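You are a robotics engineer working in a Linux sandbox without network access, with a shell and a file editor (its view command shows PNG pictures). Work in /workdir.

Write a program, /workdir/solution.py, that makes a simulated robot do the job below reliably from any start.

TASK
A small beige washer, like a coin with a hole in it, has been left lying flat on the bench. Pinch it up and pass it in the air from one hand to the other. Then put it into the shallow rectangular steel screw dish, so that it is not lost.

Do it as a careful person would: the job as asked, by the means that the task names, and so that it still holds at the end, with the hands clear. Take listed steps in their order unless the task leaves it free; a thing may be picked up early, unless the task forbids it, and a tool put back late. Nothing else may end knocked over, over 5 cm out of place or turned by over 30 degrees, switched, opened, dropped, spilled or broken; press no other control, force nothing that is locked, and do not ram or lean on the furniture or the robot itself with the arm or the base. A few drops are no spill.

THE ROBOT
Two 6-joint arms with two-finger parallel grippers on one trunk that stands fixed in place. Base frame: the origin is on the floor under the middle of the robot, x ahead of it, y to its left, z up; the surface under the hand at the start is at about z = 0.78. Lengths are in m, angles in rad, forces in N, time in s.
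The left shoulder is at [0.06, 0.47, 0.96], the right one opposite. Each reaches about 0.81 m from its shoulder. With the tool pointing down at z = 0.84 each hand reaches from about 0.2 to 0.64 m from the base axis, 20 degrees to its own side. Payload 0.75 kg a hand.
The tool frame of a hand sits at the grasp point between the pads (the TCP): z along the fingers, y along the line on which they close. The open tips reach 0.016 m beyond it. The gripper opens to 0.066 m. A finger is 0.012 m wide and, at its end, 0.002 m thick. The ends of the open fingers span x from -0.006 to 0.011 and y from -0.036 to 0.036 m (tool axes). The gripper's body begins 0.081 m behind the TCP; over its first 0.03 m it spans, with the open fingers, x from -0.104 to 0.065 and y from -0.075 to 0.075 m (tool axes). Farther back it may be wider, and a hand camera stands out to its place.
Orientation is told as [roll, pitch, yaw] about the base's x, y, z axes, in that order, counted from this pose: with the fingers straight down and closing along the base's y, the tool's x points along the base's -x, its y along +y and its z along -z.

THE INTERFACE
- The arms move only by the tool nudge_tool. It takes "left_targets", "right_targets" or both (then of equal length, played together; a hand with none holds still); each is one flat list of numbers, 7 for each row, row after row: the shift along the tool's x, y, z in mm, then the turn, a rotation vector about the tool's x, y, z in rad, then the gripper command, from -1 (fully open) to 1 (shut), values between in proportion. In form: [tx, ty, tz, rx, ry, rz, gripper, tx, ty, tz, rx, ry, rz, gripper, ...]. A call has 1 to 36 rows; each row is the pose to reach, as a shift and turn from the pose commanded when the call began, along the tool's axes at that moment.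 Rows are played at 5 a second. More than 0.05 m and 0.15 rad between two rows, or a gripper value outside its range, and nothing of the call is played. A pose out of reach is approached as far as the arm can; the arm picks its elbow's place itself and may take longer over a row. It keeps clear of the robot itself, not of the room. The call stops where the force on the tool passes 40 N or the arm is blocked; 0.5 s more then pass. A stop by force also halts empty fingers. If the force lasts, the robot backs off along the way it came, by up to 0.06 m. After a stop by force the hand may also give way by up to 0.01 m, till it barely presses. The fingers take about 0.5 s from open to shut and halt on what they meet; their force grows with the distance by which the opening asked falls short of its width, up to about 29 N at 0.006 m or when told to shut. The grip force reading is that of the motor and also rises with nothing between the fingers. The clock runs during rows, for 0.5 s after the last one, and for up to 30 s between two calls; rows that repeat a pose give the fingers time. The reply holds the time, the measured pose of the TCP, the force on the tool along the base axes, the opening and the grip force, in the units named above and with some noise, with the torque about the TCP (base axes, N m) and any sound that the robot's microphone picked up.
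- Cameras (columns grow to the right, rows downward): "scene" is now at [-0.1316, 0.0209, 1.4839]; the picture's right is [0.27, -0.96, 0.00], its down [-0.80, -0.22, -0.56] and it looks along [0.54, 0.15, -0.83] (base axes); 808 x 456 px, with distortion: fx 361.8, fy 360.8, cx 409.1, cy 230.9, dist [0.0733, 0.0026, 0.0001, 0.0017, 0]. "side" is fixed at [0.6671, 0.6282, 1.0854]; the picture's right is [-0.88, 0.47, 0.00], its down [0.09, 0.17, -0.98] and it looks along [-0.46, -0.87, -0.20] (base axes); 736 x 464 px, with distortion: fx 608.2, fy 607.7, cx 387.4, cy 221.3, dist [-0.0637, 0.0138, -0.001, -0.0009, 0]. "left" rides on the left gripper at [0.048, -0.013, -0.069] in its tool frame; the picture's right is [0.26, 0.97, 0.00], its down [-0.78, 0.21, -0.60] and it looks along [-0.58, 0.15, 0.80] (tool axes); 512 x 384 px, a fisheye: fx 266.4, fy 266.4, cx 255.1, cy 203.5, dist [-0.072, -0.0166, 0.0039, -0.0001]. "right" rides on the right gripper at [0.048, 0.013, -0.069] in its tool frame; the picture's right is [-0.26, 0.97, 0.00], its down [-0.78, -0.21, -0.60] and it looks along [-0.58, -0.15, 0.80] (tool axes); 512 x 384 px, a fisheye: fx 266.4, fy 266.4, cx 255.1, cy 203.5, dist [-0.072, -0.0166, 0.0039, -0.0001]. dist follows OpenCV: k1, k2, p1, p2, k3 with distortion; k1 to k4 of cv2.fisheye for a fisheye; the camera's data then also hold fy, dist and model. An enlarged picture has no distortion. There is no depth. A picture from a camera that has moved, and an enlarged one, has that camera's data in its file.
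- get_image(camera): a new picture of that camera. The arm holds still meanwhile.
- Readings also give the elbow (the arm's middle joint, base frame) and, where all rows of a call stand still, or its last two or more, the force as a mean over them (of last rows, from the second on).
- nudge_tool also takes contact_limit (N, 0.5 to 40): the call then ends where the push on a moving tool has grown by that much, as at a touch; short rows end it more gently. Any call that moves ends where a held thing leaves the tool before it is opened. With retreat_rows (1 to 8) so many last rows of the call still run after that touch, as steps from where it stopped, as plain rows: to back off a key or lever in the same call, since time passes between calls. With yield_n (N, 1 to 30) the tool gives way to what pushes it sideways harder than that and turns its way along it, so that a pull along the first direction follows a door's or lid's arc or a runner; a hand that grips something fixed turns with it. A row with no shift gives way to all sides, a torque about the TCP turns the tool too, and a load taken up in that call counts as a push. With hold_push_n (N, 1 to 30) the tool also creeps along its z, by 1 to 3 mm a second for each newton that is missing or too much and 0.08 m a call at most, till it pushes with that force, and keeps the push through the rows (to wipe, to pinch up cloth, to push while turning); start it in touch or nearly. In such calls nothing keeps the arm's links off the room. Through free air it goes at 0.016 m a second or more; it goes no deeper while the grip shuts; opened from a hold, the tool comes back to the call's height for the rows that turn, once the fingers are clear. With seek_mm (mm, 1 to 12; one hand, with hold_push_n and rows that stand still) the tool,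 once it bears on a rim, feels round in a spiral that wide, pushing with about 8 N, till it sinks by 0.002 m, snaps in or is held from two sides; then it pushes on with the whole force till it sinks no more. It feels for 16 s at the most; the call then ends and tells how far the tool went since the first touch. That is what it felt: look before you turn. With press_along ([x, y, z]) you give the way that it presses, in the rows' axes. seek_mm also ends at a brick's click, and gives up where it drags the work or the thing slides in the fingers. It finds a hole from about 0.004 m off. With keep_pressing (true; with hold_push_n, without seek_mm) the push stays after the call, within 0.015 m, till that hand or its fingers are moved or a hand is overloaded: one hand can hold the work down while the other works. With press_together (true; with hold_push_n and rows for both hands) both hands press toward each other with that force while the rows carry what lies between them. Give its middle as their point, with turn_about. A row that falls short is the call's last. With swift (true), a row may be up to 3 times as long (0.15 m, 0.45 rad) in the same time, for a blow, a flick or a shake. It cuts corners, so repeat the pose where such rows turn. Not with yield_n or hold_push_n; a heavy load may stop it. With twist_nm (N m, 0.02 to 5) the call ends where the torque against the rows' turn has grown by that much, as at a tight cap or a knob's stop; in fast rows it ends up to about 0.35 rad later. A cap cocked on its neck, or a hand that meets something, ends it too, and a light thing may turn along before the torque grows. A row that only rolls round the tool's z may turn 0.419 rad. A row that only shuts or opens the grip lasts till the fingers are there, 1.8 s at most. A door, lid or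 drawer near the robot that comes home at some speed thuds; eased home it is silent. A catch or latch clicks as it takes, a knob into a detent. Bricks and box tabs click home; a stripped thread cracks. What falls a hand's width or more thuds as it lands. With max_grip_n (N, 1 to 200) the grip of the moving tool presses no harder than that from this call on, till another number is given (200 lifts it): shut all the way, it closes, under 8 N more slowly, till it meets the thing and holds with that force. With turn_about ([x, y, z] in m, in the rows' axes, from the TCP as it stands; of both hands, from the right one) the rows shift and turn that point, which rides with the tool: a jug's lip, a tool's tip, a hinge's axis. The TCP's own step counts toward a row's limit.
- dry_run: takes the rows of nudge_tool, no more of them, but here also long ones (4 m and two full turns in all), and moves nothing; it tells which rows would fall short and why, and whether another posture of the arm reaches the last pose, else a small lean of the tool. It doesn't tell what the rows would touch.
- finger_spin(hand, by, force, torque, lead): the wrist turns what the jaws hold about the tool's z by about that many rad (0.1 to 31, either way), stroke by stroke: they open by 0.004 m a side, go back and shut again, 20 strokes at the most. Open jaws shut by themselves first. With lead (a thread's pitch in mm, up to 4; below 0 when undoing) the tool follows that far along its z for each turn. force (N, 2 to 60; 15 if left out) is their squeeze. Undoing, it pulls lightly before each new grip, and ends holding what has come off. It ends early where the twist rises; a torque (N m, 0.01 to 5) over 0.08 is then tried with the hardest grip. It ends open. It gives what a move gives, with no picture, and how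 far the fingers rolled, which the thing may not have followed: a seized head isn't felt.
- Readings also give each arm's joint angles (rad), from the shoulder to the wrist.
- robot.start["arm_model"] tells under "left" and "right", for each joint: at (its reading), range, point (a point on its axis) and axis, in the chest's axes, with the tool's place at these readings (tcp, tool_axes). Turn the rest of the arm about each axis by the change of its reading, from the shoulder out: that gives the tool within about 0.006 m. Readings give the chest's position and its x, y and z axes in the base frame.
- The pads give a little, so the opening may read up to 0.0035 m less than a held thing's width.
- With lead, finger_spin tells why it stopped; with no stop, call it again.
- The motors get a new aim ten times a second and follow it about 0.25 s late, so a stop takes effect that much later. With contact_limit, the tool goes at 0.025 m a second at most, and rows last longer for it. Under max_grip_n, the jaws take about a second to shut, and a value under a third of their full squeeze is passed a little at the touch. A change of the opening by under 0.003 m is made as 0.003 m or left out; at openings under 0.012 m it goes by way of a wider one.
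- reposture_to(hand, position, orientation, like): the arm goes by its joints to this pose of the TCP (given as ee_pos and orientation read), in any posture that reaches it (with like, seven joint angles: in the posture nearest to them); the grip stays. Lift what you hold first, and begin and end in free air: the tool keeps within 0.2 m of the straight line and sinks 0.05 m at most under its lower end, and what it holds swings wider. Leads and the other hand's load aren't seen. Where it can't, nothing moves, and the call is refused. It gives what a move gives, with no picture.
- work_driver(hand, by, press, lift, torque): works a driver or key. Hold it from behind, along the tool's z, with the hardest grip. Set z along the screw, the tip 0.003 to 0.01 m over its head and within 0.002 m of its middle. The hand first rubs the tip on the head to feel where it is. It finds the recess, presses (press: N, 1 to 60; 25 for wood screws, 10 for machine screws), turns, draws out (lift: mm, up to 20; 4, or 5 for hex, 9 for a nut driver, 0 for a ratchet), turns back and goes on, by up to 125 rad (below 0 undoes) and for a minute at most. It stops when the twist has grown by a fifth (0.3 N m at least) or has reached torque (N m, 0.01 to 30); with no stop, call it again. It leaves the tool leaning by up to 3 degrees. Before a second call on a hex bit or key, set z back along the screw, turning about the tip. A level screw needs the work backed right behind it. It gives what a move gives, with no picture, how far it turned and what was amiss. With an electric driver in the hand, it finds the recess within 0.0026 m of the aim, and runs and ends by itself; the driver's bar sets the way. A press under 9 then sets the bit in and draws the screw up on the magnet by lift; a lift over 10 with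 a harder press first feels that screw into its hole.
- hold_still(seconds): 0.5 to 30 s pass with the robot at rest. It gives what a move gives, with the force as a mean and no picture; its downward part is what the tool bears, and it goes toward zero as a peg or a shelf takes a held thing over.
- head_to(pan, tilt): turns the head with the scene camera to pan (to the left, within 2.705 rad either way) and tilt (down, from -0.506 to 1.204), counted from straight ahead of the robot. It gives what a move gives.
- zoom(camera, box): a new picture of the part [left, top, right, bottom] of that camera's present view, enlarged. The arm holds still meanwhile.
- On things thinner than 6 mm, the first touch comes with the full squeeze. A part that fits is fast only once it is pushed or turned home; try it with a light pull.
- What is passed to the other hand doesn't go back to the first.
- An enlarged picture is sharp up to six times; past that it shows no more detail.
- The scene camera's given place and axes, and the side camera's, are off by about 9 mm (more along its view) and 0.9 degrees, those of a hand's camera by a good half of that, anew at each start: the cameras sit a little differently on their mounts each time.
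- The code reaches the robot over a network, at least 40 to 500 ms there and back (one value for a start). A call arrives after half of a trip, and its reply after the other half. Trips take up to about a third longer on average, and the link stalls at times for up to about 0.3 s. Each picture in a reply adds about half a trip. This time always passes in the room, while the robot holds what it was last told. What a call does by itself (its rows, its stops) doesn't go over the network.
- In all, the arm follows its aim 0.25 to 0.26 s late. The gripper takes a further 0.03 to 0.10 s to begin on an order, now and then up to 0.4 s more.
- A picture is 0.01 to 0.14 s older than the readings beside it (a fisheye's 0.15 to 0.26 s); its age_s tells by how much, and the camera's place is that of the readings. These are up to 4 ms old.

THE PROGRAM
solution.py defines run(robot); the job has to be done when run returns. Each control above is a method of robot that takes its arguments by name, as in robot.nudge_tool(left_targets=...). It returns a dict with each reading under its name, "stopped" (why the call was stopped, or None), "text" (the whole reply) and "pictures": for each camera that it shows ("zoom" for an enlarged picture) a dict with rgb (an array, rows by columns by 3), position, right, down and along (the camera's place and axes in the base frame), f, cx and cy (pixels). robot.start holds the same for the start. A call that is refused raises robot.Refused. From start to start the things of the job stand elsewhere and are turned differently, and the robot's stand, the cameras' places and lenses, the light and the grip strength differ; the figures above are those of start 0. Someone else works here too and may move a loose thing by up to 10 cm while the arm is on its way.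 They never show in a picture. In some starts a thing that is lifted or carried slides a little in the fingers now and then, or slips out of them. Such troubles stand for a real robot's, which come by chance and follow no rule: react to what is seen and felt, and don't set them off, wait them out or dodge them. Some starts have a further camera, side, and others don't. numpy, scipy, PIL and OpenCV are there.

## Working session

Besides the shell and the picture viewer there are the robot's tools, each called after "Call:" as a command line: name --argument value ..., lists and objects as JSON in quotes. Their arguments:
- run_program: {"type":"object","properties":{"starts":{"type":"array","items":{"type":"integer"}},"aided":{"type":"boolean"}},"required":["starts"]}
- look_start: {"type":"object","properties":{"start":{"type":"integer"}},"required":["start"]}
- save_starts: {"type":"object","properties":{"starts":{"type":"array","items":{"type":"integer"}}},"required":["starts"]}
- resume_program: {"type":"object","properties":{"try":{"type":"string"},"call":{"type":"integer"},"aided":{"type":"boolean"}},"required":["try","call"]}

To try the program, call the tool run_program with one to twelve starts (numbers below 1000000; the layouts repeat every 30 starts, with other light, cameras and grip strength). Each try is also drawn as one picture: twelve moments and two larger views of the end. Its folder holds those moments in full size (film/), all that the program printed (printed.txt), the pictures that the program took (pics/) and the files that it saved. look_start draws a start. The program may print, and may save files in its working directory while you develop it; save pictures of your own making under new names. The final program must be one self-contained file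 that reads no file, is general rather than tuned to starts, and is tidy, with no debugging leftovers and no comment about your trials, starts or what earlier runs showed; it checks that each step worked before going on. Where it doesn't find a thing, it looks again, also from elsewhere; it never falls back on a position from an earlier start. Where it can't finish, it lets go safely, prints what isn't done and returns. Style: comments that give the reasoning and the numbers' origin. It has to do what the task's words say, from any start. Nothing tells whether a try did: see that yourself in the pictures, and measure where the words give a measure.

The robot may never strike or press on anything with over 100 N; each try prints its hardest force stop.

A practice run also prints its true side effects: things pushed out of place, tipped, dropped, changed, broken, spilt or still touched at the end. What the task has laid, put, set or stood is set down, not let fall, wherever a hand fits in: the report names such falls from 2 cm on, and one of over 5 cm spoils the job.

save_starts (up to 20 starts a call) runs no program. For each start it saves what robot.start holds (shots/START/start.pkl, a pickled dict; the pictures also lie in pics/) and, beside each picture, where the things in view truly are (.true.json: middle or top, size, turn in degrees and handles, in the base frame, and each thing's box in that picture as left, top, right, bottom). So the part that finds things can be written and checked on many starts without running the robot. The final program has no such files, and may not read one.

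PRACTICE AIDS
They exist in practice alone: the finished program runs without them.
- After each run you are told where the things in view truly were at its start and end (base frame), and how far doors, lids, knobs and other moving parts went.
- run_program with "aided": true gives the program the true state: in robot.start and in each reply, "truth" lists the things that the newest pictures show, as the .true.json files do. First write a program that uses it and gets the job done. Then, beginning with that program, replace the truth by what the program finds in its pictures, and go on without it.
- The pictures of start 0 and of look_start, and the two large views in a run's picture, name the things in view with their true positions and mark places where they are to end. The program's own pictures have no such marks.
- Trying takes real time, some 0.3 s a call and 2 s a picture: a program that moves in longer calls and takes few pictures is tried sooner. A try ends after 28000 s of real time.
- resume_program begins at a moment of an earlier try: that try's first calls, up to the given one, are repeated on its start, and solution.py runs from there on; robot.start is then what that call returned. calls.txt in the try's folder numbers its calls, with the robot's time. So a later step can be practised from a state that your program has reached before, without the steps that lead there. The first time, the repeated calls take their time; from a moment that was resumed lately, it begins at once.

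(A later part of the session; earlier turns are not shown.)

Call:
run_program --starts '[136,137,138,139,140,141,142,143,144,145,146,160]'

```text
start 136: the program ran to its end; ended at 142 s after 77 calls; force stops 0; side effects: none; picture: runs/042_start136/film.png
truly, at the start (base frame, m): washer middle [0.341, 0.112, 0.781], turned 100.0 degrees; screw dish top [0.49, 0.05, 0.783], turned -90.0 degrees; fan rotor middle [0.397, -0.21, 0.885], turned to -0.0 degrees (shut 0.0, open 360.0); fume fan middle [0.4, -0.21, 0.867], turned -90.0 degrees; fume fan switch middle [0.359, -0.165, 0.802], turned to -12.0 degrees (shut -12.0, open 12.0); scorched fuse middle [0.321, -0.08, 0.783], turned -60.0 degrees; battery middle [0.3, -0.012, 0.787], turned 5.0 degrees; battery middle [0.3, 0.062, 0.787], turned -10.0 degrees; black test lead middle [0.349, 0.239, 0.789]; screw dish middle [0.49, 0.05, 0.787], turned -90.0 degrees; fume fan plug middle [0.44, -0.353, 0.88], turned -180.0 degrees; bench power supply switch middle [0.564, -0.174, 0.814], turned to -12.0 degrees (shut -12.0, open 12.0); black meter plug middle [0.338, 0.408, 0.812], turned -84.0 degrees; red meter plug middle [0.351, 0.409, 0.812], turned -84.0 degrees; red test lead middle [0.317, 0.369, 0.793]; voltage dial middle [0.556, -0.228, 0.813], turned to 0.0 degrees (shut 0.0, open 270.0)
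truly, at the end (base frame, m): washer middle [0.489, 0.043, 0.785], turned 0.0 degrees; screw dish top [0.49, 0.05, 0.783], turned -90.0 degrees; fan rotor middle [0.397, -0.21, 0.885], turned to -0.0 degrees (shut 0.0, open 360.0); fume fan plug middle [0.44, -0.353, 0.88], turned -180.0 degrees; black meter plug middle [0.338, 0.408, 0.812], turned -84.0 degrees; fume fan middle [0.4, -0.21, 0.867], turned -90.0 degrees; red meter plug middle [0.351, 0.409, 0.812], turned -84.0 degrees; red test lead middle [0.317, 0.369, 0.793]; black test lead middle [0.349, 0.239, 0.789]; multimeter dial middle [0.381, 0.438, 0.81], turned to 0.0 degrees (shut 0.0, open 324.0); fume fan switch middle [0.359, -0.165, 0.802], turned to -12.0 degrees (shut -12.0, open 12.0); fume fan cord middle [0.429, -0.32, 0.802]; multimeter middle [0.386, 0.439, 0.794], turned -84.0 degrees; red test probe middle [0.391, 0.485, 0.81], turned -91.0 degrees; fork terminal middle [0.46, 0.342, 0.785], turned -90.0 degrees; scorched fuse middle [0.321, -0.08, 0.783], turned -60.0 degrees
truly, parts that move: fan rotor turns from 0 (shut) to 360 (open) degrees: -0 at the start, -0 to -0 on the way, -0 at the end; fume fan switch turns from -12 (shut) to 12 (open) degrees: -12 at the start, -12 to -12 on the way, -12 at the end; bench power supply switch turns from -12 (shut) to 12 (open) degrees: -12 at the start, -12 to -12 on the way, -12 at the end; voltage dial turns from 0 (shut) to 270 (open) degrees: 0 at the start, 0 to 0 on the way, 0 at the end; multimeter dial turns from 0 (shut) to 324 (open) degrees: 0 at the start, 0 to 0 on the way, 0 at the end; soldering station switch turns from -12 (shut) to 12 (open) degrees: -12 at the start, -12 to -12 on the way, -12 at the end
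The washer was passed from hand to hand and lies in the dish.

start 137: the program ran to its end; ended at 143 s after 76 calls; force stops 0; side effects: none; picture: runs/042_start137/film.png
truly, at the start (base frame, m): washer middle [0.372, -0.128, 0.781], turned 76.0 degrees; screw dish top [0.49, 0.0, 0.783], turned -90.0 degrees; fan rotor middle [0.397, -0.26, 0.885], turned to -0.0 degrees (shut 0.0, open 360.0); fume fan plug middle [0.44, -0.403, 0.88], turned -180.0 degrees; fume fan middle [0.4, -0.26, 0.867], turned -90.0 degrees; black test lead middle [0.349, 0.189, 0.789]; battery middle [0.3, 0.012, 0.787], turned -10.0 degrees; fume fan cord middle [0.429, -0.37, 0.802]; battery middle [0.3, -0.062, 0.787], turned 5.0 degrees; fume fan switch middle [0.359, -0.215, 0.802], turned to -12.0 degrees (shut -12.0, open 12.0); voltage dial middle [0.556, -0.278, 0.813], turned to 0.0 degrees (shut 0.0, open 270.0); screw dish middle [0.49, 0.0, 0.787], turned -90.0 degrees; bench power supply switch middle [0.564, -0.224, 0.814], turned to -12.0 degrees (shut -12.0, open 12.0); red test lead middle [0.317, 0.319, 0.793]; black test probe middle [0.511, 0.26, 0.785], turned -148.0 degrees; fork terminal middle [0.46, 0.292, 0.785], turned -90.0 degrees
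truly, at the end (base frame, m): washer middle [0.489, -0.012, 0.785], turned 27.0 degrees; screw dish top [0.488, -0.002, 0.783], turned -90.0 degrees; fan rotor middle [0.397, -0.26, 0.885], turned to -0.0 degrees (shut 0.0, open 360.0); black meter plug middle [0.338, 0.358, 0.812], turned -84.0 degrees; fume fan plug middle [0.44, -0.403, 0.88], turned -180.0 degrees; fume fan middle [0.4, -0.26, 0.867], turned -90.0 degrees; red meter plug middle [0.351, 0.359, 0.812], turned -84.0 degrees; red test lead middle [0.317, 0.319, 0.793]; multimeter dial middle [0.381, 0.388, 0.81], turned to 0.0 degrees (shut 0.0, open 324.0); fume fan switch middle [0.359, -0.215, 0.802], turned to -12.0 degrees (shut -12.0, open 12.0); red test probe middle [0.391, 0.435, 0.81], turned -91.0 degrees; multimeter middle [0.386, 0.389, 0.794], turned -84.0 degrees; black test lead middle [0.349, 0.189, 0.789]; fume fan cord middle [0.429, -0.37, 0.802]; scorched fuse middle [0.321, -0.13, 0.783], turned -60.0 degrees; fork terminal middle [0.46, 0.292, 0.785], turned -90.0 degrees
truly, parts that move: fan rotor turns from 0 (shut) to 360 (open) degrees: -0 at the start, -0 to -0 on the way, -0 at the end; fume fan switch turns from -12 (shut) to 12 (open) degrees: -12 at the start, -12 to -12 on the way, -12 at the end; voltage dial turns from 0 (shut) to 270 (open) degrees: 0 at the start, 0 to 0 on the way, 0 at the end; bench power supply switch turns from -12 (shut) to 12 (open) degrees: -12 at the start, -12 to -12 on the way, -12 at the end; multimeter dial turns from 0 (shut) to 324 (open) degrees: 0 at the start, 0 to 0 on the way, 0 at the end; soldering station switch turns from -12 (shut) to 12 (open) degrees: -12 at the start, -12 to -12 on the way, -12 at the end
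The washer was passed from hand to hand and lies in the dish.

start 138: the program ran to its end; ended at 236 s after 130 calls; force stops 0; side effects: none; picture: runs/042_start138/film.png
truly, at the start (base frame, m): washer middle [0.46, 0.079, 0.781], turned 90.0 degrees; screw dish top [0.49, -0.05, 0.783], turned -90.0 degrees; battery middle [0.3, -0.112, 0.787], turned 5.0 degrees; battery middle [0.3, -0.038, 0.787], turned -10.0 degrees; scorched fuse middle [0.321, -0.18, 0.783], turned -60.0 degrees; black test lead middle [0.349, 0.139, 0.789]; black meter plug middle [0.338, 0.308, 0.812], turned -84.0 degrees; red meter plug middle [0.351, 0.309, 0.812], turned -84.0 degrees; fan rotor middle [0.397, -0.31, 0.885], turned to -0.0 degrees (shut 0.0, open 360.0); red test lead middle [0.317, 0.269, 0.793]; fume fan switch middle [0.359, -0.265, 0.802], turned to -12.0 degrees (shut -12.0, open 12.0); multimeter dial middle [0.381, 0.338, 0.81], turned to 0.0 degrees (shut 0.0, open 324.0); fume fan middle [0.4, -0.31, 0.867], turned -90.0 degrees; multimeter middle [0.386, 0.339, 0.794], turned -84.0 degrees; fork terminal middle [0.46, 0.242, 0.785], turned -90.0 degrees; red test probe middle [0.391, 0.385, 0.81], turned -91.0 degrees
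truly, at the end (base frame, m): washer middle [0.491, -0.043, 0.785], turned -46.0 degrees; screw dish top [0.49, -0.048, 0.783], turned -90.0 degrees; fan rotor middle [0.397, -0.31, 0.885], turned to -0.0 degrees (shut 0.0, open 360.0); black meter plug middle [0.338, 0.308, 0.812], turned -84.0 degrees; red meter plug middle [0.351, 0.309, 0.812], turned -84.0 degrees; fume fan middle [0.4, -0.31, 0.867], turned -90.0 degrees; red test lead middle [0.317, 0.269, 0.793]; fume fan switch middle [0.359, -0.265, 0.802], turned to -12.0 degrees (shut -12.0, open 12.0); multimeter dial middle [0.381, 0.338, 0.81], turned to 0.0 degrees (shut 0.0, open 324.0); fume fan plug middle [0.44, -0.453, 0.88], turned 180.0 degrees; red test probe middle [0.391, 0.385, 0.81], turned -91.0 degrees; multimeter middle [0.386, 0.339, 0.794], turned -84.0 degrees; scorched fuse middle [0.321, -0.18, 0.783], turned -60.0 degrees; black test lead middle [0.349, 0.139, 0.789]; battery middle [0.3, -0.112, 0.787], turned 5.0 degrees; fume fan cord middle [0.429, -0.42, 0.802]
truly, parts that move: fan rotor turns from 0 (shut) to 360 (open) degrees: -0 at the start, -0 to -0 on the way, -0 at the end; fume fan switch turns from -12 (shut) to 12 (open) degrees: -12 at the start, -12 to -12 on the way, -12 at the end; multimeter dial turns from 0 (shut) to 324 (open) degrees: 0 at the start, 0 to 0 on the way, 0 at the end; bench power supply switch turns from -12 (shut) to 12 (open) degrees: -12 at the start, -12 to -12 on the way, -12 at the end; voltage dial turns from 0 (shut) to 270 (open) degrees: 0 at the start, 0 to 0 on the way, 0 at the end; soldering station switch turns from -12 (shut) to 12 (open) degrees: -12 at the start, -12 to -12 on the way, -12 at the end
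Setback: the left arm didn't finish its move (stopped in row 13 (left hand): the held thing left the tool; the commanded pose is now the measured one).
Setback: the left arm didn't finish its move (stopped in row 11 (left hand): the held thing left the tool; the commanded pose is now the measured one).
The washer was passed from hand to hand and lies in the dish.

start 139: the program ran to its end; ended at 141 s after 74 calls; force stops 0; side effects: none; picture: runs/042_start139/film.png
truly, at the start (base frame, m): washer middle [0.363, -0.135, 0.781], turned -179.0 degrees; screw dish top [0.49, 0.0, 0.783], turned -90.0 degrees; fan rotor middle [0.397, -0.26, 0.885], turned to -0.0 degrees (shut 0.0, open 360.0); fume fan middle [0.4, -0.26, 0.867], turned -90.0 degrees; fume fan switch middle [0.359, -0.215, 0.802], turned to -12.0 degrees (shut -12.0, open 12.0); black test lead middle [0.349, 0.189, 0.789]; battery middle [0.3, 0.012, 0.787], turned -10.0 degrees; scorched fuse middle [0.321, -0.13, 0.783], turned -60.0 degrees; fume fan plug middle [0.44, -0.403, 0.88], turned 180.0 degrees; battery middle [0.3, -0.062, 0.787], turned 5.0 degrees; bench power supply switch middle [0.564, -0.224, 0.814], turned to -12.0 degrees (shut -12.0, open 12.0); voltage dial middle [0.556, -0.278, 0.813], turned to 0.0 degrees (shut 0.0, open 270.0); fume fan cord middle [0.429, -0.37, 0.802]; screw dish middle [0.49, 0.0, 0.787], turned -90.0 degrees; red test lead middle [0.317, 0.319, 0.793]; black meter plug middle [0.338, 0.358, 0.812], turned -84.0 degrees
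truly, at the end (base frame, m): washer middle [0.493, -0.008, 0.785], turned -90.0 degrees; screw dish top [0.49, 0.0, 0.783], turned -90.0 degrees; fan rotor middle [0.397, -0.26, 0.885], turned to -0.0 degrees (shut 0.0, open 360.0); black meter plug middle [0.338, 0.358, 0.812], turned -84.0 degrees; fume fan plug middle [0.44, -0.403, 0.88], turned 180.0 degrees; red meter plug middle [0.351, 0.359, 0.812], turned -84.0 degrees; fume fan middle [0.4, -0.26, 0.867], turned -90.0 degrees; red test lead middle [0.317, 0.319, 0.793]; multimeter dial middle [0.381, 0.388, 0.81], turned to 0.0 degrees (shut 0.0, open 324.0); fume fan switch middle [0.359, -0.215, 0.802], turned to -12.0 degrees (shut -12.0, open 12.0); black test lead middle [0.349, 0.189, 0.789]; red test probe middle [0.391, 0.435, 0.81], turned -91.0 degrees; multimeter middle [0.386, 0.389, 0.794], turned -84.0 degrees; fume fan cord middle [0.429, -0.37, 0.802]; scorched fuse middle [0.321, -0.13, 0.783], turned -60.0 degrees; fork terminal middle [0.46, 0.292, 0.785], turned -90.0 degrees
truly, parts that move: fan rotor turns from 0 (shut) to 360 (open) degrees: -0 at the start, -0 to -0 on the way, -0 at the end; fume fan switch turns from -12 (shut) to 12 (open) degrees: -12 at the start, -12 to -12 on the way, -12 at the end; bench power supply switch turns from -12 (shut) to 12 (open) degrees: -12 at the start, -12 to -12 on the way, -12 at the end; voltage dial turns from 0 (shut) to 270 (open) degrees: 0 at the start, 0 to 0 on the way, 0 at the end; multimeter dial turns from 0 (shut) to 324 (open) degrees: 0 at the start, 0 to 0 on the way, 0 at the end; soldering station switch turns from -12 (shut) to 12 (open) degrees: -12 at the start, -12 to -12 on the way, -12 at the end
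The washer was passed from hand to hand and lies in the dish.

start 140: the program ran to its end; ended at 175 s after 83 calls; force stops 0; side effects: none; picture: runs/042_start140/film.png
truly, at the start (base frame, m): washer middle [0.412, 0.038, 0.781], turned -53.0 degrees; screw dish top [0.49, 0.0, 0.783], turned -90.0 degrees; fan rotor middle [0.397, -0.26, 0.885], turned to -0.0 degrees (shut 0.0, open 360.0); black test lead middle [0.349, 0.189, 0.789]; battery middle [0.3, -0.062, 0.787], turned 5.0 degrees; scorched fuse middle [0.321, -0.13, 0.783], turned -60.0 degrees; fume fan switch middle [0.359, -0.215, 0.802], turned to -12.0 degrees (shut -12.0, open 12.0); fume fan middle [0.4, -0.26, 0.867], turned -90.0 degrees; red test lead middle [0.317, 0.319, 0.793]; battery middle [0.3, 0.012, 0.787], turned -10.0 degrees; black meter plug middle [0.338, 0.358, 0.812], turned -84.0 degrees; red meter plug middle [0.351, 0.359, 0.812], turned -84.0 degrees; fork terminal middle [0.46, 0.292, 0.785], turned -90.0 degrees; multimeter dial middle [0.381, 0.388, 0.81], turned to 0.0 degrees (shut 0.0, open 324.0); black test probe middle [0.511, 0.26, 0.785], turned -148.0 degrees; multimeter middle [0.386, 0.389, 0.794], turned -84.0 degrees
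truly, at the end (base frame, m): washer middle [0.499, 0.004, 0.785], turned -79.0 degrees; screw dish top [0.491, -0.001, 0.783], turned -90.0 degrees; fan rotor middle [0.397, -0.26, 0.885], turned to -0.0 degrees (shut 0.0, open 360.0); black meter plug middle [0.338, 0.358, 0.812], turned -84.0 degrees; red meter plug middle [0.351, 0.359, 0.812], turned -84.0 degrees; fume fan plug middle [0.44, -0.403, 0.88], turned -180.0 degrees; fume fan middle [0.4, -0.26, 0.867], turned -90.0 degrees; red test lead middle [0.317, 0.319, 0.793]; multimeter dial middle [0.381, 0.388, 0.81], turned to 0.0 degrees (shut 0.0, open 324.0); fume fan switch middle [0.359, -0.215, 0.802], turned to -12.0 degrees (shut -12.0, open 12.0); red test probe middle [0.391, 0.435, 0.81], turned -91.0 degrees; multimeter middle [0.386, 0.389, 0.794], turned -84.0 degrees; black test lead middle [0.349, 0.189, 0.789]; fume fan cord middle [0.429, -0.37, 0.802]; scorched fuse middle [0.321, -0.13, 0.783], turned -60.0 degrees; fork terminal middle [0.46, 0.292, 0.785], turned -90.0 degrees
truly, parts that move: fan rotor turns from 0 (shut) to 360 (open) degrees: -0 at the start, -0 to -0 on the way, -0 at the end; fume fan switch turns from -12 (shut) to 12 (open) degrees: -12 at the start, -12 to -12 on the way, -12 at the end; multimeter dial turns from 0 (shut) to 324 (open) degrees: 0 at the start, 0 to 0 on the way, 0 at the end; bench power supply switch turns from -12 (shut) to 12 (open) degrees: -12 at the start, -12 to -12 on the way, -12 at the end; soldering station switch turns from -12 (shut) to 12 (open) degrees: -12 at the start, -12 to -12 on the way, -12 at the end; voltage dial turns from 0 (shut) to 270 (open) degrees: 0 at the start, 0 to 0 on the way, 0 at the end
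The washer was passed from hand to hand and lies in the dish.

start 141: the program ran to its end; ended at 144 s after 80 calls; force stops 0; side effects: none; picture: runs/042_start141/film.png
truly, at the start (base frame, m): washer middle [0.382, 0.078, 0.781], turned 97.0 degrees; screw dish top [0.49, 0.0, 0.783], turned -90.0 degrees; battery middle [0.3, -0.062, 0.787], turned 5.0 degrees; fan rotor middle [0.397, -0.26, 0.885], turned to -0.0 degrees (shut 0.0, open 360.0); battery middle [0.3, 0.012, 0.787], turned -10.0 degrees; scorched fuse middle [0.321, -0.13, 0.783], turned -60.0 degrees; fume fan switch middle [0.359, -0.215, 0.802], turned to -12.0 degrees (shut -12.0, open 12.0); fume fan middle [0.4, -0.26, 0.867], turned -90.0 degrees; black test lead middle [0.349, 0.189, 0.789]; black meter plug middle [0.338, 0.358, 0.812], turned -84.0 degrees; red test lead middle [0.317, 0.319, 0.793]; red meter plug middle [0.351, 0.359, 0.812], turned -84.0 degrees; screw dish middle [0.49, 0.0, 0.787], turned -90.0 degrees; multimeter dial middle [0.381, 0.388, 0.81], turned to 0.0 degrees (shut 0.0, open 324.0); fork terminal middle [0.46, 0.292, 0.785], turned -90.0 degrees; multimeter middle [0.386, 0.389, 0.794], turned -84.0 degrees
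truly, at the end (base frame, m): washer middle [0.492, 0.01, 0.785], turned -23.0 degrees; screw dish top [0.489, 0.001, 0.783], turned -90.0 degrees; fan rotor middle [0.397, -0.26, 0.885], turned to -0.0 degrees (shut 0.0, open 360.0); black meter plug middle [0.338, 0.358, 0.812], turned -84.0 degrees; fume fan plug middle [0.44, -0.403, 0.88], turned 180.0 degrees; fume fan middle [0.4, -0.26, 0.867], turned -90.0 degrees; red meter plug middle [0.351, 0.359, 0.812], turned -84.0 degrees; red test lead middle [0.317, 0.319, 0.793]; fume fan switch middle [0.359, -0.215, 0.802], turned to -12.0 degrees (shut -12.0, open 12.0); multimeter dial middle [0.381, 0.388, 0.81], turned to 0.0 degrees (shut 0.0, open 324.0); red test probe middle [0.391, 0.435, 0.81], turned -91.0 degrees; black test lead middle [0.349, 0.189, 0.789]; multimeter middle [0.386, 0.389, 0.794], turned -84.0 degrees; fume fan cord middle [0.429, -0.37, 0.802]; scorched fuse middle [0.321, -0.13, 0.783], turned -60.0 degrees; fork terminal middle [0.46, 0.292, 0.785], turned -90.0 degrees
truly, parts that move: fan rotor turns from 0 (shut) to 360 (open) degrees: -0 at the start, -0 to -0 on the way, -0 at the end; fume fan switch turns from -12 (shut) to 12 (open) degrees: -12 at the start, -12 to -12 on the way, -12 at the end; multimeter dial turns from 0 (shut) to 324 (open) degrees: 0 at the start, 0 to 0 on the way, 0 at the end; bench power supply switch turns from -12 (shut) to 12 (open) degrees: -12 at the start, -12 to -12 on the way, -12 at the end; voltage dial turns from 0 (shut) to 270 (open) degrees: 0 at the start, 0 to 0 on the way, 0 at the end; soldering station switch turns from -12 (shut) to 12 (open) degrees: -12 at the start, -12 to -12 on the way, -12 at the end
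The washer was passed from hand to hand and lies in the dish.

start 142: the program ran to its end; ended at 168 s after 74 calls; force stops 0; side effects: none; picture: runs/042_start142/film.png
truly, at the start (base frame, m): washer middle [0.37, 0.05, 0.781], turned -24.0 degrees; screw dish top [0.49, 0.0, 0.783], turned -90.0 degrees; black test lead middle [0.349, 0.189, 0.789]; black test probe middle [0.511, 0.26, 0.785], turned -148.0 degrees; battery middle [0.3, 0.012, 0.787], turned -10.0 degrees; fork terminal middle [0.46, 0.292, 0.785], turned -90.0 degrees; red test lead middle [0.317, 0.319, 0.793]; screw dish middle [0.49, 0.0, 0.787], turned -90.0 degrees; red meter plug middle [0.351, 0.359, 0.812], turned -84.0 degrees; black meter plug middle [0.338, 0.358, 0.812], turned -84.0 degrees; fan rotor middle [0.397, -0.26, 0.885], turned to -0.0 degrees (shut 0.0, open 360.0); pliers middle [0.607, 0.135, 0.788], turned -98.0 degrees; multimeter dial middle [0.381, 0.388, 0.81], turned to 0.0 degrees (shut 0.0, open 324.0); battery middle [0.3, -0.062, 0.787], turned 5.0 degrees; multimeter middle [0.386, 0.389, 0.794], turned -84.0 degrees; mains filter board middle [0.503, 0.359, 0.787], turned -148.0 degrees
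truly, at the end (base frame, m): washer middle [0.497, 0.008, 0.785], turned 39.0 degrees; screw dish top [0.491, -0.001, 0.783], turned -90.0 degrees; fan rotor middle [0.397, -0.26, 0.885], turned to -0.0 degrees (shut 0.0, open 360.0); black meter plug middle [0.338, 0.358, 0.812], turned -84.0 degrees; red meter plug middle [0.351, 0.359, 0.812], turned -84.0 degrees; fume fan plug middle [0.44, -0.403, 0.88], turned 180.0 degrees; fume fan middle [0.4, -0.26, 0.867], turned -90.0 degrees; red test lead middle [0.317, 0.319, 0.793]; multimeter dial middle [0.381, 0.388, 0.81], turned to 0.0 degrees (shut 0.0, open 324.0); fume fan switch middle [0.359, -0.215, 0.802], turned to -12.0 degrees (shut -12.0, open 12.0); black test lead middle [0.349, 0.189, 0.789]; red test probe middle [0.391, 0.435, 0.81], turned -91.0 degrees; multimeter middle [0.386, 0.389, 0.794], turned -84.0 degrees; fume fan cord middle [0.429, -0.37, 0.802]; scorched fuse middle [0.321, -0.13, 0.783], turned -60.0 degrees; fork terminal middle [0.46, 0.292, 0.785], turned -90.0 degrees
truly, parts that move: fan rotor turns from 0 (shut) to 360 (open) degrees: -0 at the start, -0 to -0 on the way, -0 at the end; multimeter dial turns from 0 (shut) to 324 (open) degrees: 0 at the start, 0 to 0 on the way, 0 at the end; fume fan switch turns from -12 (shut) to 12 (open) degrees: -12 at the start, -12 to -12 on the way, -12 at the end; bench power supply switch turns from -12 (shut) to 12 (open) degrees: -12 at the start, -12 to -12 on the way, -12 at the end; voltage dial turns from 0 (shut) to 270 (open) degrees: 0 at the start, 0 to 0 on the way, 0 at the end; soldering station switch turns from -12 (shut) to 12 (open) degrees: -12 at the start, -12 to -12 on the way, -12 at the end
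The washer was passed from hand to hand and lies in the dish.

start 143: the program ran to its end; ended at 139 s after 76 calls; force stops 0; side effects: none; picture: runs/042_start143/film.png
truly, at the start (base frame, m): washer middle [0.323, -0.076, 0.781], turned 16.0 degrees; screw dish top [0.49, -0.05, 0.783], turned -90.0 degrees; fan rotor middle [0.397, -0.31, 0.885], turned to -0.0 degrees (shut 0.0, open 360.0); fume fan middle [0.4, -0.31, 0.867], turned -90.0 degrees; fume fan switch middle [0.359, -0.265, 0.802], turned to -12.0 degrees (shut -12.0, open 12.0); black test lead middle [0.349, 0.139, 0.789]; battery middle [0.3, -0.038, 0.787], turned -10.0 degrees; fume fan plug middle [0.44, -0.453, 0.88], turned 180.0 degrees; scorched fuse middle [0.321, -0.18, 0.783], turned -60.0 degrees; battery middle [0.3, -0.112, 0.787], turned 5.0 degrees; fume fan cord middle [0.429, -0.42, 0.802]; bench power supply switch middle [0.564, -0.274, 0.814], turned to -12.0 degrees (shut -12.0, open 12.0); red test lead middle [0.317, 0.269, 0.793]; voltage dial middle [0.556, -0.328, 0.813], turned to 0.0 degrees (shut 0.0, open 270.0); black meter plug middle [0.338, 0.308, 0.812], turned -84.0 degrees; screw dish middle [0.49, -0.05, 0.787], turned -90.0 degrees
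truly, at the end (base frame, m): washer middle [0.493, -0.063, 0.785], turned 89.0 degrees; screw dish top [0.49, -0.051, 0.783], turned -90.0 degrees; fan rotor middle [0.397, -0.31, 0.885], turned to -0.0 degrees (shut 0.0, open 360.0); black meter plug middle [0.338, 0.308, 0.812], turned -84.0 degrees; red meter plug middle [0.351, 0.309, 0.812], turned -84.0 degrees; fume fan middle [0.4, -0.31, 0.867], turned -90.0 degrees; red test lead middle [0.317, 0.269, 0.793]; multimeter dial middle [0.381, 0.338, 0.81], turned to 0.0 degrees (shut 0.0, open 324.0); fume fan plug middle [0.44, -0.453, 0.88], turned 180.0 degrees; fume fan switch middle [0.359, -0.265, 0.802], turned to -12.0 degrees (shut -12.0, open 12.0); red test probe middle [0.391, 0.385, 0.81], turned -91.0 degrees; multimeter middle [0.386, 0.339, 0.794], turned -84.0 degrees; scorched fuse middle [0.321, -0.18, 0.783], turned -60.0 degrees; fume fan cord middle [0.429, -0.42, 0.802]; black test lead middle [0.349, 0.139, 0.789]; battery middle [0.3, -0.112, 0.787], turned 5.0 degrees
truly, parts that move: fan rotor turns from 0 (shut) to 360 (open) degrees: -0 at the start, -0 to -0 on the way, -0 at the end; fume fan switch turns from -12 (shut) to 12 (open) degrees: -12 at the start, -12 to -12 on the way, -12 at the end; bench power supply switch turns from -12 (shut) to 12 (open) degrees: -12 at the start, -12 to -12 on the way, -12 at the end; voltage dial turns from 0 (shut) to 270 (open) degrees: 0 at the start, 0 to 0 on the way, 0 at the end; multimeter dial turns from 0 (shut) to 324 (open) degrees: 0 at the start, 0 to 0 on the way, 0 at the end; soldering station switch turns from -12 (shut) to 12 (open) degrees: -12 at the start, -12 to -12 on the way, -12 at the end
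The washer was passed from hand to hand and lies in the dish.

start 144: the program ran to its end; ended at 224 s after 119 calls; force stops 0; side effects: none; picture: runs/042_start144/film.png
truly, at the start (base frame, m): washer middle [0.383, 0.023, 0.781], turned 86.0 degrees; screw dish top [0.49, 0.0, 0.783], turned -90.0 degrees; black test lead middle [0.349, 0.189, 0.789]; fan rotor middle [0.397, -0.26, 0.885], turned to -0.0 degrees (shut 0.0, open 360.0); fork terminal middle [0.46, 0.292, 0.785], turned -90.0 degrees; black test probe middle [0.511, 0.26, 0.785], turned -148.0 degrees; red meter plug middle [0.351, 0.359, 0.812], turned -84.0 degrees; black meter plug middle [0.338, 0.358, 0.812], turned -84.0 degrees; red test lead middle [0.317, 0.319, 0.793]; scorched fuse middle [0.321, -0.13, 0.783], turned -60.0 degrees; multimeter dial middle [0.381, 0.388, 0.81], turned to 0.0 degrees (shut 0.0, open 324.0); battery middle [0.3, -0.062, 0.787], turned 5.0 degrees; fume fan middle [0.4, -0.26, 0.867], turned -90.0 degrees; fume fan switch middle [0.359, -0.215, 0.802], turned to -12.0 degrees (shut -12.0, open 12.0); multimeter middle [0.386, 0.389, 0.794], turned -84.0 degrees; mains filter board middle [0.503, 0.359, 0.787], turned -148.0 degrees
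truly, at the end (base frame, m): washer middle [0.496, 0.006, 0.785], turned 132.0 degrees; screw dish top [0.491, 0.0, 0.783], turned -90.0 degrees; fan rotor middle [0.397, -0.26, 0.885], turned to -0.0 degrees (shut 0.0, open 360.0); black meter plug middle [0.338, 0.358, 0.812], turned -84.0 degrees; fume fan plug middle [0.44, -0.403, 0.88], turned -180.0 degrees; fume fan middle [0.4, -0.26, 0.867], turned -90.0 degrees; red meter plug middle [0.351, 0.359, 0.812], turned -84.0 degrees; red test lead middle [0.317, 0.319, 0.793]; fume fan switch middle [0.359, -0.215, 0.802], turned to -12.0 degrees (shut -12.0, open 12.0); multimeter dial middle [0.381, 0.388, 0.81], turned to 0.0 degrees (shut 0.0, open 324.0); black test lead middle [0.349, 0.189, 0.789]; red test probe middle [0.391, 0.435, 0.81], turned -91.0 degrees; multimeter middle [0.386, 0.389, 0.794], turned -84.0 degrees; fume fan cord middle [0.429, -0.37, 0.802]; scorched fuse middle [0.321, -0.13, 0.783], turned -60.0 degrees; fork terminal middle [0.46, 0.292, 0.785], turned -90.0 degrees
truly, parts that move: fan rotor turns from 0 (shut) to 360 (open) degrees: -0 at the start, -0 to -0 on the way, -0 at the end; multimeter dial turns from 0 (shut) to 324 (open) degrees: 0 at the start, 0 to 0 on the way, 0 at the end; fume fan switch turns from -12 (shut) to 12 (open) degrees: -12 at the start, -12 to -12 on the way, -12 at the end; bench power supply switch turns from -12 (shut) to 12 (open) degrees: -12 at the start, -12 to -12 on the way, -12 at the end; voltage dial turns from 0 (shut) to 270 (open) degrees: 0 at the start, 0 to 0 on the way, 0 at the end; soldering station switch turns from -12 (shut) to 12 (open) degrees: -12 at the start, -12 to -12 on the way, -12 at the end
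Setback: the washer is no longer where it was.
Setback: the left arm didn't finish its move (stopped in row 11 (left hand): the held thing left the tool; the commanded pose is now the measured one).
The washer was passed from hand to hand and lies in the dish.

start 145: the program ran to its end; ended at 546 s after 265 calls; force stops 0; side effects: none; picture: runs/042_start145/film.png
truly, at the start (base frame, m): washer middle [0.513, 0.08, 0.781], turned -99.0 degrees; screw dish top [0.54, 0.0, 0.783], turned -90.0 degrees; black test lead middle [0.399, 0.189, 0.789]; battery middle [0.35, -0.062, 0.787], turned 5.0 degrees; scorched fuse middle [0.371, -0.13, 0.783], turned -60.0 degrees; fan rotor middle [0.447, -0.26, 0.885], turned to -0.0 degrees (shut 0.0, open 360.0); fume fan switch middle [0.409, -0.215, 0.802], turned to -12.0 degrees (shut -12.0, open 12.0); battery middle [0.35, 0.012, 0.787], turned -10.0 degrees; red test lead middle [0.367, 0.319, 0.793]; fume fan middle [0.45, -0.26, 0.867], turned -90.0 degrees; black meter plug middle [0.388, 0.358, 0.812], turned -84.0 degrees; red meter plug middle [0.401, 0.359, 0.812], turned -84.0 degrees; fork terminal middle [0.51, 0.292, 0.785], turned -90.0 degrees; multimeter dial middle [0.431, 0.388, 0.81], turned to 0.0 degrees (shut 0.0, open 324.0); black test probe middle [0.561, 0.26, 0.785], turned -148.0 degrees; multimeter middle [0.436, 0.389, 0.794], turned -84.0 degrees
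truly, at the end (base frame, m): washer middle [0.541, -0.019, 0.785], turned 77.0 degrees; screw dish top [0.54, 0.001, 0.783], turned -90.0 degrees; fan rotor middle [0.447, -0.26, 0.885], turned to -0.0 degrees (shut 0.0, open 360.0); black meter plug middle [0.388, 0.358, 0.812], turned -84.0 degrees; red meter plug middle [0.401, 0.359, 0.812], turned -84.0 degrees; red test lead middle [0.367, 0.319, 0.793]; fume fan middle [0.45, -0.26, 0.867], turned -90.0 degrees; fume fan plug middle [0.49, -0.403, 0.88], turned 180.0 degrees; fume fan switch middle [0.409, -0.215, 0.802], turned to -12.0 degrees (shut -12.0, open 12.0); multimeter dial middle [0.431, 0.388, 0.81], turned to 0.0 degrees (shut 0.0, open 324.0); black test lead middle [0.399, 0.189, 0.789]; plastic chip middle [0.367, 0.436, 0.781], turned -90.0 degrees; red test probe middle [0.441, 0.435, 0.81], turned -91.0 degrees; multimeter middle [0.436, 0.389, 0.794], turned -84.0 degrees; scorched fuse middle [0.371, -0.13, 0.783], turned -60.0 degrees; fume fan cord middle [0.479, -0.37, 0.802]
truly, parts that move: fan rotor turns from 0 (shut) to 360 (open) degrees: -0 at the start, -0 to -0 on the way, -0 at the end; fume fan switch turns from -12 (shut) to 12 (open) degrees: -12 at the start, -12 to -12 on the way, -12 at the end; multimeter dial turns from 0 (shut) to 324 (open) degrees: 0 at the start, 0 to 0 on the way, 0 at the end; bench power supply switch turns from -12 (shut) to 12 (open) degrees: -12 at the start, -12 to -12 on the way, -12 at the end; voltage dial turns from 0 (shut) to 270 (open) degrees: 0 at the start, 0 to 0 on the way, 0 at the end; lighter lever slides from 0 (shut) to 3 (open) mm: -0 at the start, -0 to -0 on the way, -0 at the end; temperature dial turns from 0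 (shut) to 270 (open) degrees: 0 at the start, 0 to 0 on the way, 0 at the end; soldering station switch turns from -12 (shut) to 12 (open) degrees: -12 at the start, -12 to -12 on the way, -12 at the end
Setback: the left arm didn't finish its move (stopped in row 14 (left hand): the held thing left the tool; the commanded pose is now the measured one).
Setback: the washer isn't seen standing on its rim.
Setback: the washer is no longer where it was.
Setback: no hand can get at the washer.
Setback: the washer is no longer where it was.
Setback: no hand can get at the washer.
Setback: no hand can get at the washer.
Setback: the washer stood on its rim, and has been pushed over.
The washer was passed from hand to hand and lies in the dish.

start 146: the program ran to its end; ended at 170 s after 77 calls; force stops 0; side effects: none; picture: runs/042_start146/film.png
truly, at the start (base frame, m): washer middle [0.365, 0.063, 0.781], turned 44.0 degrees; screw dish top [0.44, 0.0, 0.783], turned -90.0 degrees; fan rotor middle [0.347, -0.26, 0.885], turned to -0.0 degrees (shut 0.0, open 360.0); fume fan middle [0.35, -0.26, 0.867], turned -90.0 degrees; fume fan switch middle [0.309, -0.215, 0.802], turned to -12.0 degrees (shut -12.0, open 12.0); scorched fuse middle [0.271, -0.13, 0.783], turned -60.0 degrees; battery middle [0.25, -0.062, 0.787], turned 5.0 degrees; black test lead middle [0.299, 0.189, 0.789]; battery middle [0.25, 0.012, 0.787], turned -10.0 degrees; bench power supply switch middle [0.514, -0.224, 0.814], turned to -12.0 degrees (shut -12.0, open 12.0); screw dish middle [0.44, 0.0, 0.787], turned -90.0 degrees; fume fan plug middle [0.39, -0.403, 0.88], turned -180.0 degrees; voltage dial middle [0.506, -0.278, 0.813], turned to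 0.0 degrees (shut 0.0, open 270.0); black test probe middle [0.461, 0.26, 0.785], turned -148.0 degrees; red test lead middle [0.267, 0.319, 0.793]; fork terminal middle [0.41, 0.292, 0.785], turned -90.0 degrees
truly, at the end (base frame, m): washer middle [0.454, 0.001, 0.785], turned 12.0 degrees; screw dish top [0.441, -0.002, 0.783], turned -90.0 degrees; fan rotor middle [0.347, -0.26, 0.885], turned to -0.0 degrees (shut 0.0, open 360.0); fume fan plug middle [0.39, -0.403, 0.88], turned -180.0 degrees; fume fan middle [0.35, -0.26, 0.867], turned -90.0 degrees; black meter plug middle [0.288, 0.358, 0.812], turned -84.0 degrees; red meter plug middle [0.301, 0.359, 0.812], turned -84.0 degrees; red test lead middle [0.267, 0.319, 0.793]; multimeter dial middle [0.331, 0.388, 0.81], turned to 0.0 degrees (shut 0.0, open 324.0); fume fan switch middle [0.309, -0.215, 0.802], turned to -12.0 degrees (shut -12.0, open 12.0); red test probe middle [0.341, 0.435, 0.81], turned -91.0 degrees; multimeter middle [0.336, 0.389, 0.794], turned -84.0 degrees; black test lead middle [0.299, 0.189, 0.789]; fume fan cord middle [0.379, -0.37, 0.802]; fork terminal middle [0.41, 0.292, 0.785], turned -90.0 degrees; scorched fuse middle [0.271, -0.13, 0.783], turned -60.0 degrees
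truly, parts that move: fan rotor turns from 0 (shut) to 360 (open) degrees: -0 at the start, -0 to -0 on the way, -0 at the end; fume fan switch turns from -12 (shut) to 12 (open) degrees: -12 at the start, -12 to -12 on the way, -12 at the end; bench power supply switch turns from -12 (shut) to 12 (open) degrees: -12 at the start, -12 to -12 on the way, -12 at the end; voltage dial turns from 0 (shut) to 270 (open) degrees: 0 at the start, 0 to 0 on the way, 0 at the end; multimeter dial turns from 0 (shut) to 324 (open) degrees: 0 at the start, 0 to 0 on the way, 0 at the end; soldering station switch turns from -12 (shut) to 12 (open) degrees: -12 at the start, -12 to -12 on the way, -12 at the end
The washer was passed from hand to hand and lies in the dish.

start 160: the program ran to its end; ended at 165 s after 82 calls; force stops 0; side effects: none; picture: runs/042_start160/film.png
truly, at the start (base frame, m): washer middle [0.464, 0.06, 0.781], turned 10.0 degrees; screw dish top [0.54, 0.05, 0.783], turned -90.0 degrees; fan rotor middle [0.447, -0.21, 0.885], turned to -0.0 degrees (shut 0.0, open 360.0); fume fan switch middle [0.409, -0.165, 0.802], turned to -12.0 degrees (shut -12.0, open 12.0); fume fan middle [0.45, -0.21, 0.867], turned -90.0 degrees; scorched fuse middle [0.371, -0.08, 0.783], turned -60.0 degrees; battery middle [0.35, -0.012, 0.787], turned 5.0 degrees; battery middle [0.35, 0.062, 0.787], turned -10.0 degrees; black test lead middle [0.399, 0.239, 0.789]; fume fan plug middle [0.49, -0.353, 0.88], turned 180.0 degrees; fume fan cord middle [0.479, -0.32, 0.802]; red test lead middle [0.367, 0.369, 0.793]; screw dish middle [0.54, 0.05, 0.787], turned -90.0 degrees; black meter plug middle [0.388, 0.408, 0.812],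 turned -84.0 degrees; red meter plug middle [0.401, 0.409, 0.812], turned -84.0 degrees; fork terminal middle [0.51, 0.342, 0.785], turned -90.0 degrees
truly, at the end (base frame, m): washer middle [0.548, 0.051, 0.785], turned -89.0 degrees; screw dish top [0.54, 0.05, 0.783], turned -90.0 degrees; fan rotor middle [0.447, -0.21, 0.885], turned to -0.0 degrees (shut 0.0, open 360.0); fume fan plug middle [0.49, -0.353, 0.88], turned 180.0 degrees; black meter plug middle [0.388, 0.408, 0.812], turned -84.0 degrees; red test lead middle [0.367, 0.369, 0.793]; fume fan middle [0.45, -0.21, 0.867], turned -90.0 degrees; red meter plug middle [0.401, 0.409, 0.812], turned -84.0 degrees; black test lead middle [0.399, 0.239, 0.789]; fume fan switch middle [0.409, -0.165, 0.802], turned to -12.0 degrees (shut -12.0, open 12.0); multimeter dial middle [0.431, 0.438, 0.81], turned to 0.0 degrees (shut 0.0, open 324.0); fume fan cord middle [0.479, -0.32, 0.802]; multimeter middle [0.436, 0.439, 0.794], turned -84.0 degrees; red test probe middle [0.441, 0.485, 0.81], turned -91.0 degrees; battery middle [0.35, 0.062, 0.787], turned -10.0 degrees; scorched fuse middle [0.371, -0.08, 0.783], turned -60.0 degrees
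truly, parts that move: fan rotor turns from 0 (shut) to 360 (open) degrees: -0 at the start, -0 to -0 on the way, -0 at the end; fume fan switch turns from -12 (shut) to 12 (open) degrees: -12 at the start, -12 to -12 on the way, -12 at the end; multimeter dial turns from 0 (shut) to 324 (open) degrees: 0 at the start, 0 to 0 on the way, 0 at the end; bench power supply switch turns from -12 (shut) to 12 (open) degrees: -12 at the start, -12 to -12 on the way, -12 at the end; soldering station switch turns from -12 (shut) to 12 (open) degrees: -12 at the start, -12 to -12 on the way, -12 at the end; temperature dial turns from 0 (shut) to 270 (open) degrees: 0 at the start, 0 to 0 on the way, 0 at the end
The washer was passed from hand to hand and lies in the dish.
```

View /workdir/runs/042_start145/film.png

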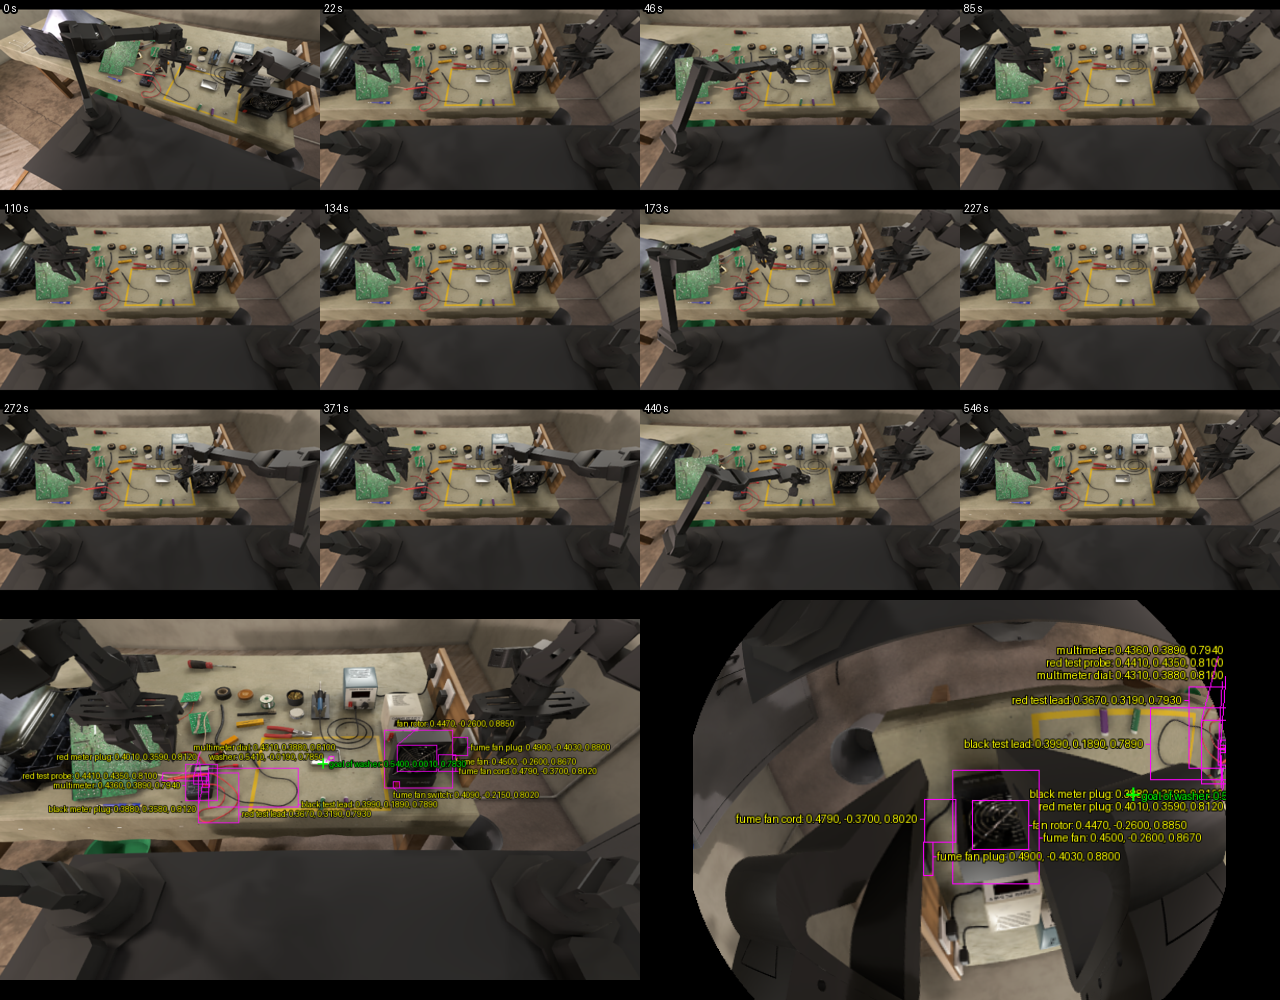

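```bash
cd /workdir; ls runs/042_start145/pics | tr '\n' ' '; echo; cut -c1-110 runs/042_start145/calls.txt | awk 'NR>25' | head -70; cat sheet2.py
```

```text
000_left.json 000_left.png 000_right.json 000_right.png 000_scene.json 000_scene.png 000_side.json 000_side.png 005_scene.json 005_scene.png 006_zoom.json 006_zoom.png 010_zoom.json 010_zoom.png 012_zoom.json 012_zoom.png 017_zoom.json 017_zoom.png 020_zoom.json 020_zoom.png 024_zoom.json 024_zoom.png 026_zoom.json 026_zoom.png 028_zoom.json 028_zoom.png 036_zoom.json 036_zoom.png 043_zoom.json 043_zoom.png 052_scene.json 052_scene.png 053_zoom.json 053_zoom.png 057_zoom.json 057_zoom.png 061_scene.json 061_scene.png 062_zoom.json 062_zoom.png 066_left.json 066_left.png 069_left.json 069_left.png 073_zoom.json 073_zoom.png 077_scene.json 077_scene.png 078_zoom.json 078_zoom.png 082_left.json 082_left.png 085_left.json 085_left.png 089_left.json 089_left.png 094_right.json 094_right.png 098_right.json 098_right.png 102_right.json 102_right.png 105_scene.json 105_scene.png 106_zoom.json 106_zoom.png 109_left.json 109_left.png 113_left.json 113_left.png 116_left.json 116_left.png 121_right.json 121_right.png 125_right.json 125_right.png 128_right.json 128_right.png 133_zoom.json 133_zoom.png 137_scene.json 137_scene.png 138_zoom.json 138_zoom.png 141_left.json 141_left.png 144_left.json 144_left.png 148_left.json 148_left.png 152_right.json 152_right.png 156_right.json 156_right.png 160_right.json 160_right.png 163_scene.json 163_scene.png 164_zoom.json 164_zoom.png 167_left.json 167_left.png 170_left.json 170_left.png 174_left.json 174_left.png 178_right.json 178_right.png 182_right.json 182_right.png 185_right.json 185_right.png 188_scene.json 188_scene.png 189_zoom.json 189_zoom.png 192_left.json 192_left.png 195_left.json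 195_left.png 198_left.json 198_left.png 203_right.json 203_right.png 206_right.json 206_right.png 210_right.json 210_right.png 214_zoom.json 214_zoom.png 217_zoom.json 217_zoom.png 219_zoom.json 219_zoom.png 233_scene.json 233_scene.png 234_zoom.json 234_zoom.png 237_zoom.json 237_zoom.png 239_zoom.json 239_zoom.png 241_zoom.json 241_zoom.png 247_zoom.json 247_zoom.png 253_zoom.json 253_zoom.png 259_zoom.json 259_zoom.png 262_zoom.json 262_zoom.png 264_zoom.json 264_zoom.png 266_zoom.json 266_zoom.png 269_zoom.json 269_zoom.png 271_zoom.json 271_zoom.png 273_zoom.json 273_zoom.png 275_zoom.json 275_zoom.png 280_zoom.json 280_zoom.png 286_zoom.json 286_zoom.png 288_right.json 288_right.png 289_zoom.json 289_zoom.png 291_right.json 291_right.png 298_right.json 298_right.png 301_right.json 301_right.png 302_zoom.json 302_zoom.png 
26 43.0 s nudge_tool
27 44.6 s nudge_tool
28 46.4 s nudge_tool
29 46.5 s zoom
30 48.1 s nudge_tool
31 49.3 s nudge_tool
32 50.5 s nudge_tool
33 51.9 s nudge_tool
34 54.7 s nudge_tool
35 54.8 s zoom
36 61.3 s nudge_tool
37 65.1 s nudge_tool
38 66.0 s reposture_to
39 66.9 s reposture_to
40 70.8 s nudge_tool
41 71.9 s head_to
42 72.0 s get_image
43 72.1 s zoom
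44 79.8 s nudge_tool
45 81.0 s nudge_tool
46 81.1 s zoom
47 85.4 s nudge_tool
48 86.5 s head_to
49 86.6 s get_image
50 86.8 s zoom
51 90.4 s nudge_tool
52 93.8 s nudge_tool
53 93.9 s get_image
54 96.5 s nudge_tool
55 98.7 s nudge_tool
56 98.8 s get_image
57 102.5 s nudge_tool
58 105.4 s nudge_tool
59 105.5 s zoom
60 110.0 s nudge_tool
61 111.1 s head_to
62 111.2 s get_image
63 111.4 s zoom
64 115.3 s nudge_tool
65 118.8 s nudge_tool
66 118.9 s get_image
67 121.5 s nudge_tool
68 123.7 s nudge_tool
69 123.8 s get_image
70 126.4 s nudge_tool
71 128.9 s nudge_tool
72 129.0 s get_image
73 132.7 s nudge_tool
74 134.4 s nudge_tool
75 137.8 s nudge_tool
76 137.9 s get_image
77 141.2 s nudge_tool
78 146.1 s nudge_tool
79 146.2 s get_image
80 150.8 s nudge_tool
81 156.8 s nudge_tool
82 156.9 s get_image
83 160.8 s nudge_tool
84 162.0 s head_to
85 162.1 s get_image
86 162.2 s zoom
87 164.8 s nudge_tool
88 168.0 s nudge_tool
89 168.1 s get_image
90 170.4 s nudge_tool
91 172.7 s nudge_tool
92 172.8 s get_image
93 175.4 s nudge_tool
94 177.9 s nudge_tool
95 177.9 s get_image
from lib import *
run=sys.argv[1]; L=load(run,'log'); cols=5; W=280; H=210; t=[]
for n in map(int,sys.argv[2:]):
    k=n
    while not L[k-1][3].get('pictures') or L[k-1][0] not in('zoom','get_image'): k-=1
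    im=picture(L,k)['rgb'][...,::-1]
    if L[k-1][2].get('camera')=='scene':
        h,w=im.shape[:2]; im=im[int(.25*h):int(.7*h),int(.42*w):int(.75*w)]
    s=min(W/im.shape[1],H/im.shape[0]);im=cv2.resize(np.ascontiguousarray(im),None,fx=s,fy=s,interpolation=cv2.INTER_AREA)
    c=np.zeros((H,W,3),np.uint8);c[:im.shape[0],:im.shape[1]]=im[:H,:W]
    cv2.putText(c,str(k),(3,16),0,0.55,(0,255,255),1);t.append(c)
while len(t)%cols:t.append(np.zeros((H,W,3),np.uint8))
cv2.imwrite('sheet.png',np.vstack([np.hstack(t[i:i+cols]) for i in range(0,len(t),cols)]))
```

```bash
cd /workdir && python3 - <<'EOF'
import cv2,numpy as np
P='runs/042_start145/pics/'
def t(n,crop=None):
    im=cv2.imread(P+n+'.png')
    if crop: h,w=im.shape[:2]; im=im[int(crop[0]*h):int(crop[1]*h),int(crop[2]*w):int(crop[3]*w)]
    s=min(400/im.shape[1],300/im.shape[0]); im=cv2.resize(im,None,fx=s,fy=s,interpolation=cv2.INTER_CUBIC); c=np.zeros((300,400,3),np.uint8); c[:im.shape[0],:im.shape[1]]=im[:300,:400]
    cv2.putText(c,n,(3,16),0,0.55,(0,255,255),1); return c
C=(0.15,0.85,0.25,0.8)
T=[t('006_zoom',C),t('053_zoom',C),t('057_zoom'),t('073_zoom'),t('133_zoom'),t('214_zoom'),t('217_zoom'),t('219_zoom'),t('234_zoom',C)]
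cv2.imwrite('sheet.png',np.vstack([np.hstack(T[i:i+3]) for i in range(0,9,3)]))
EOF
```

```text
(no output)
```

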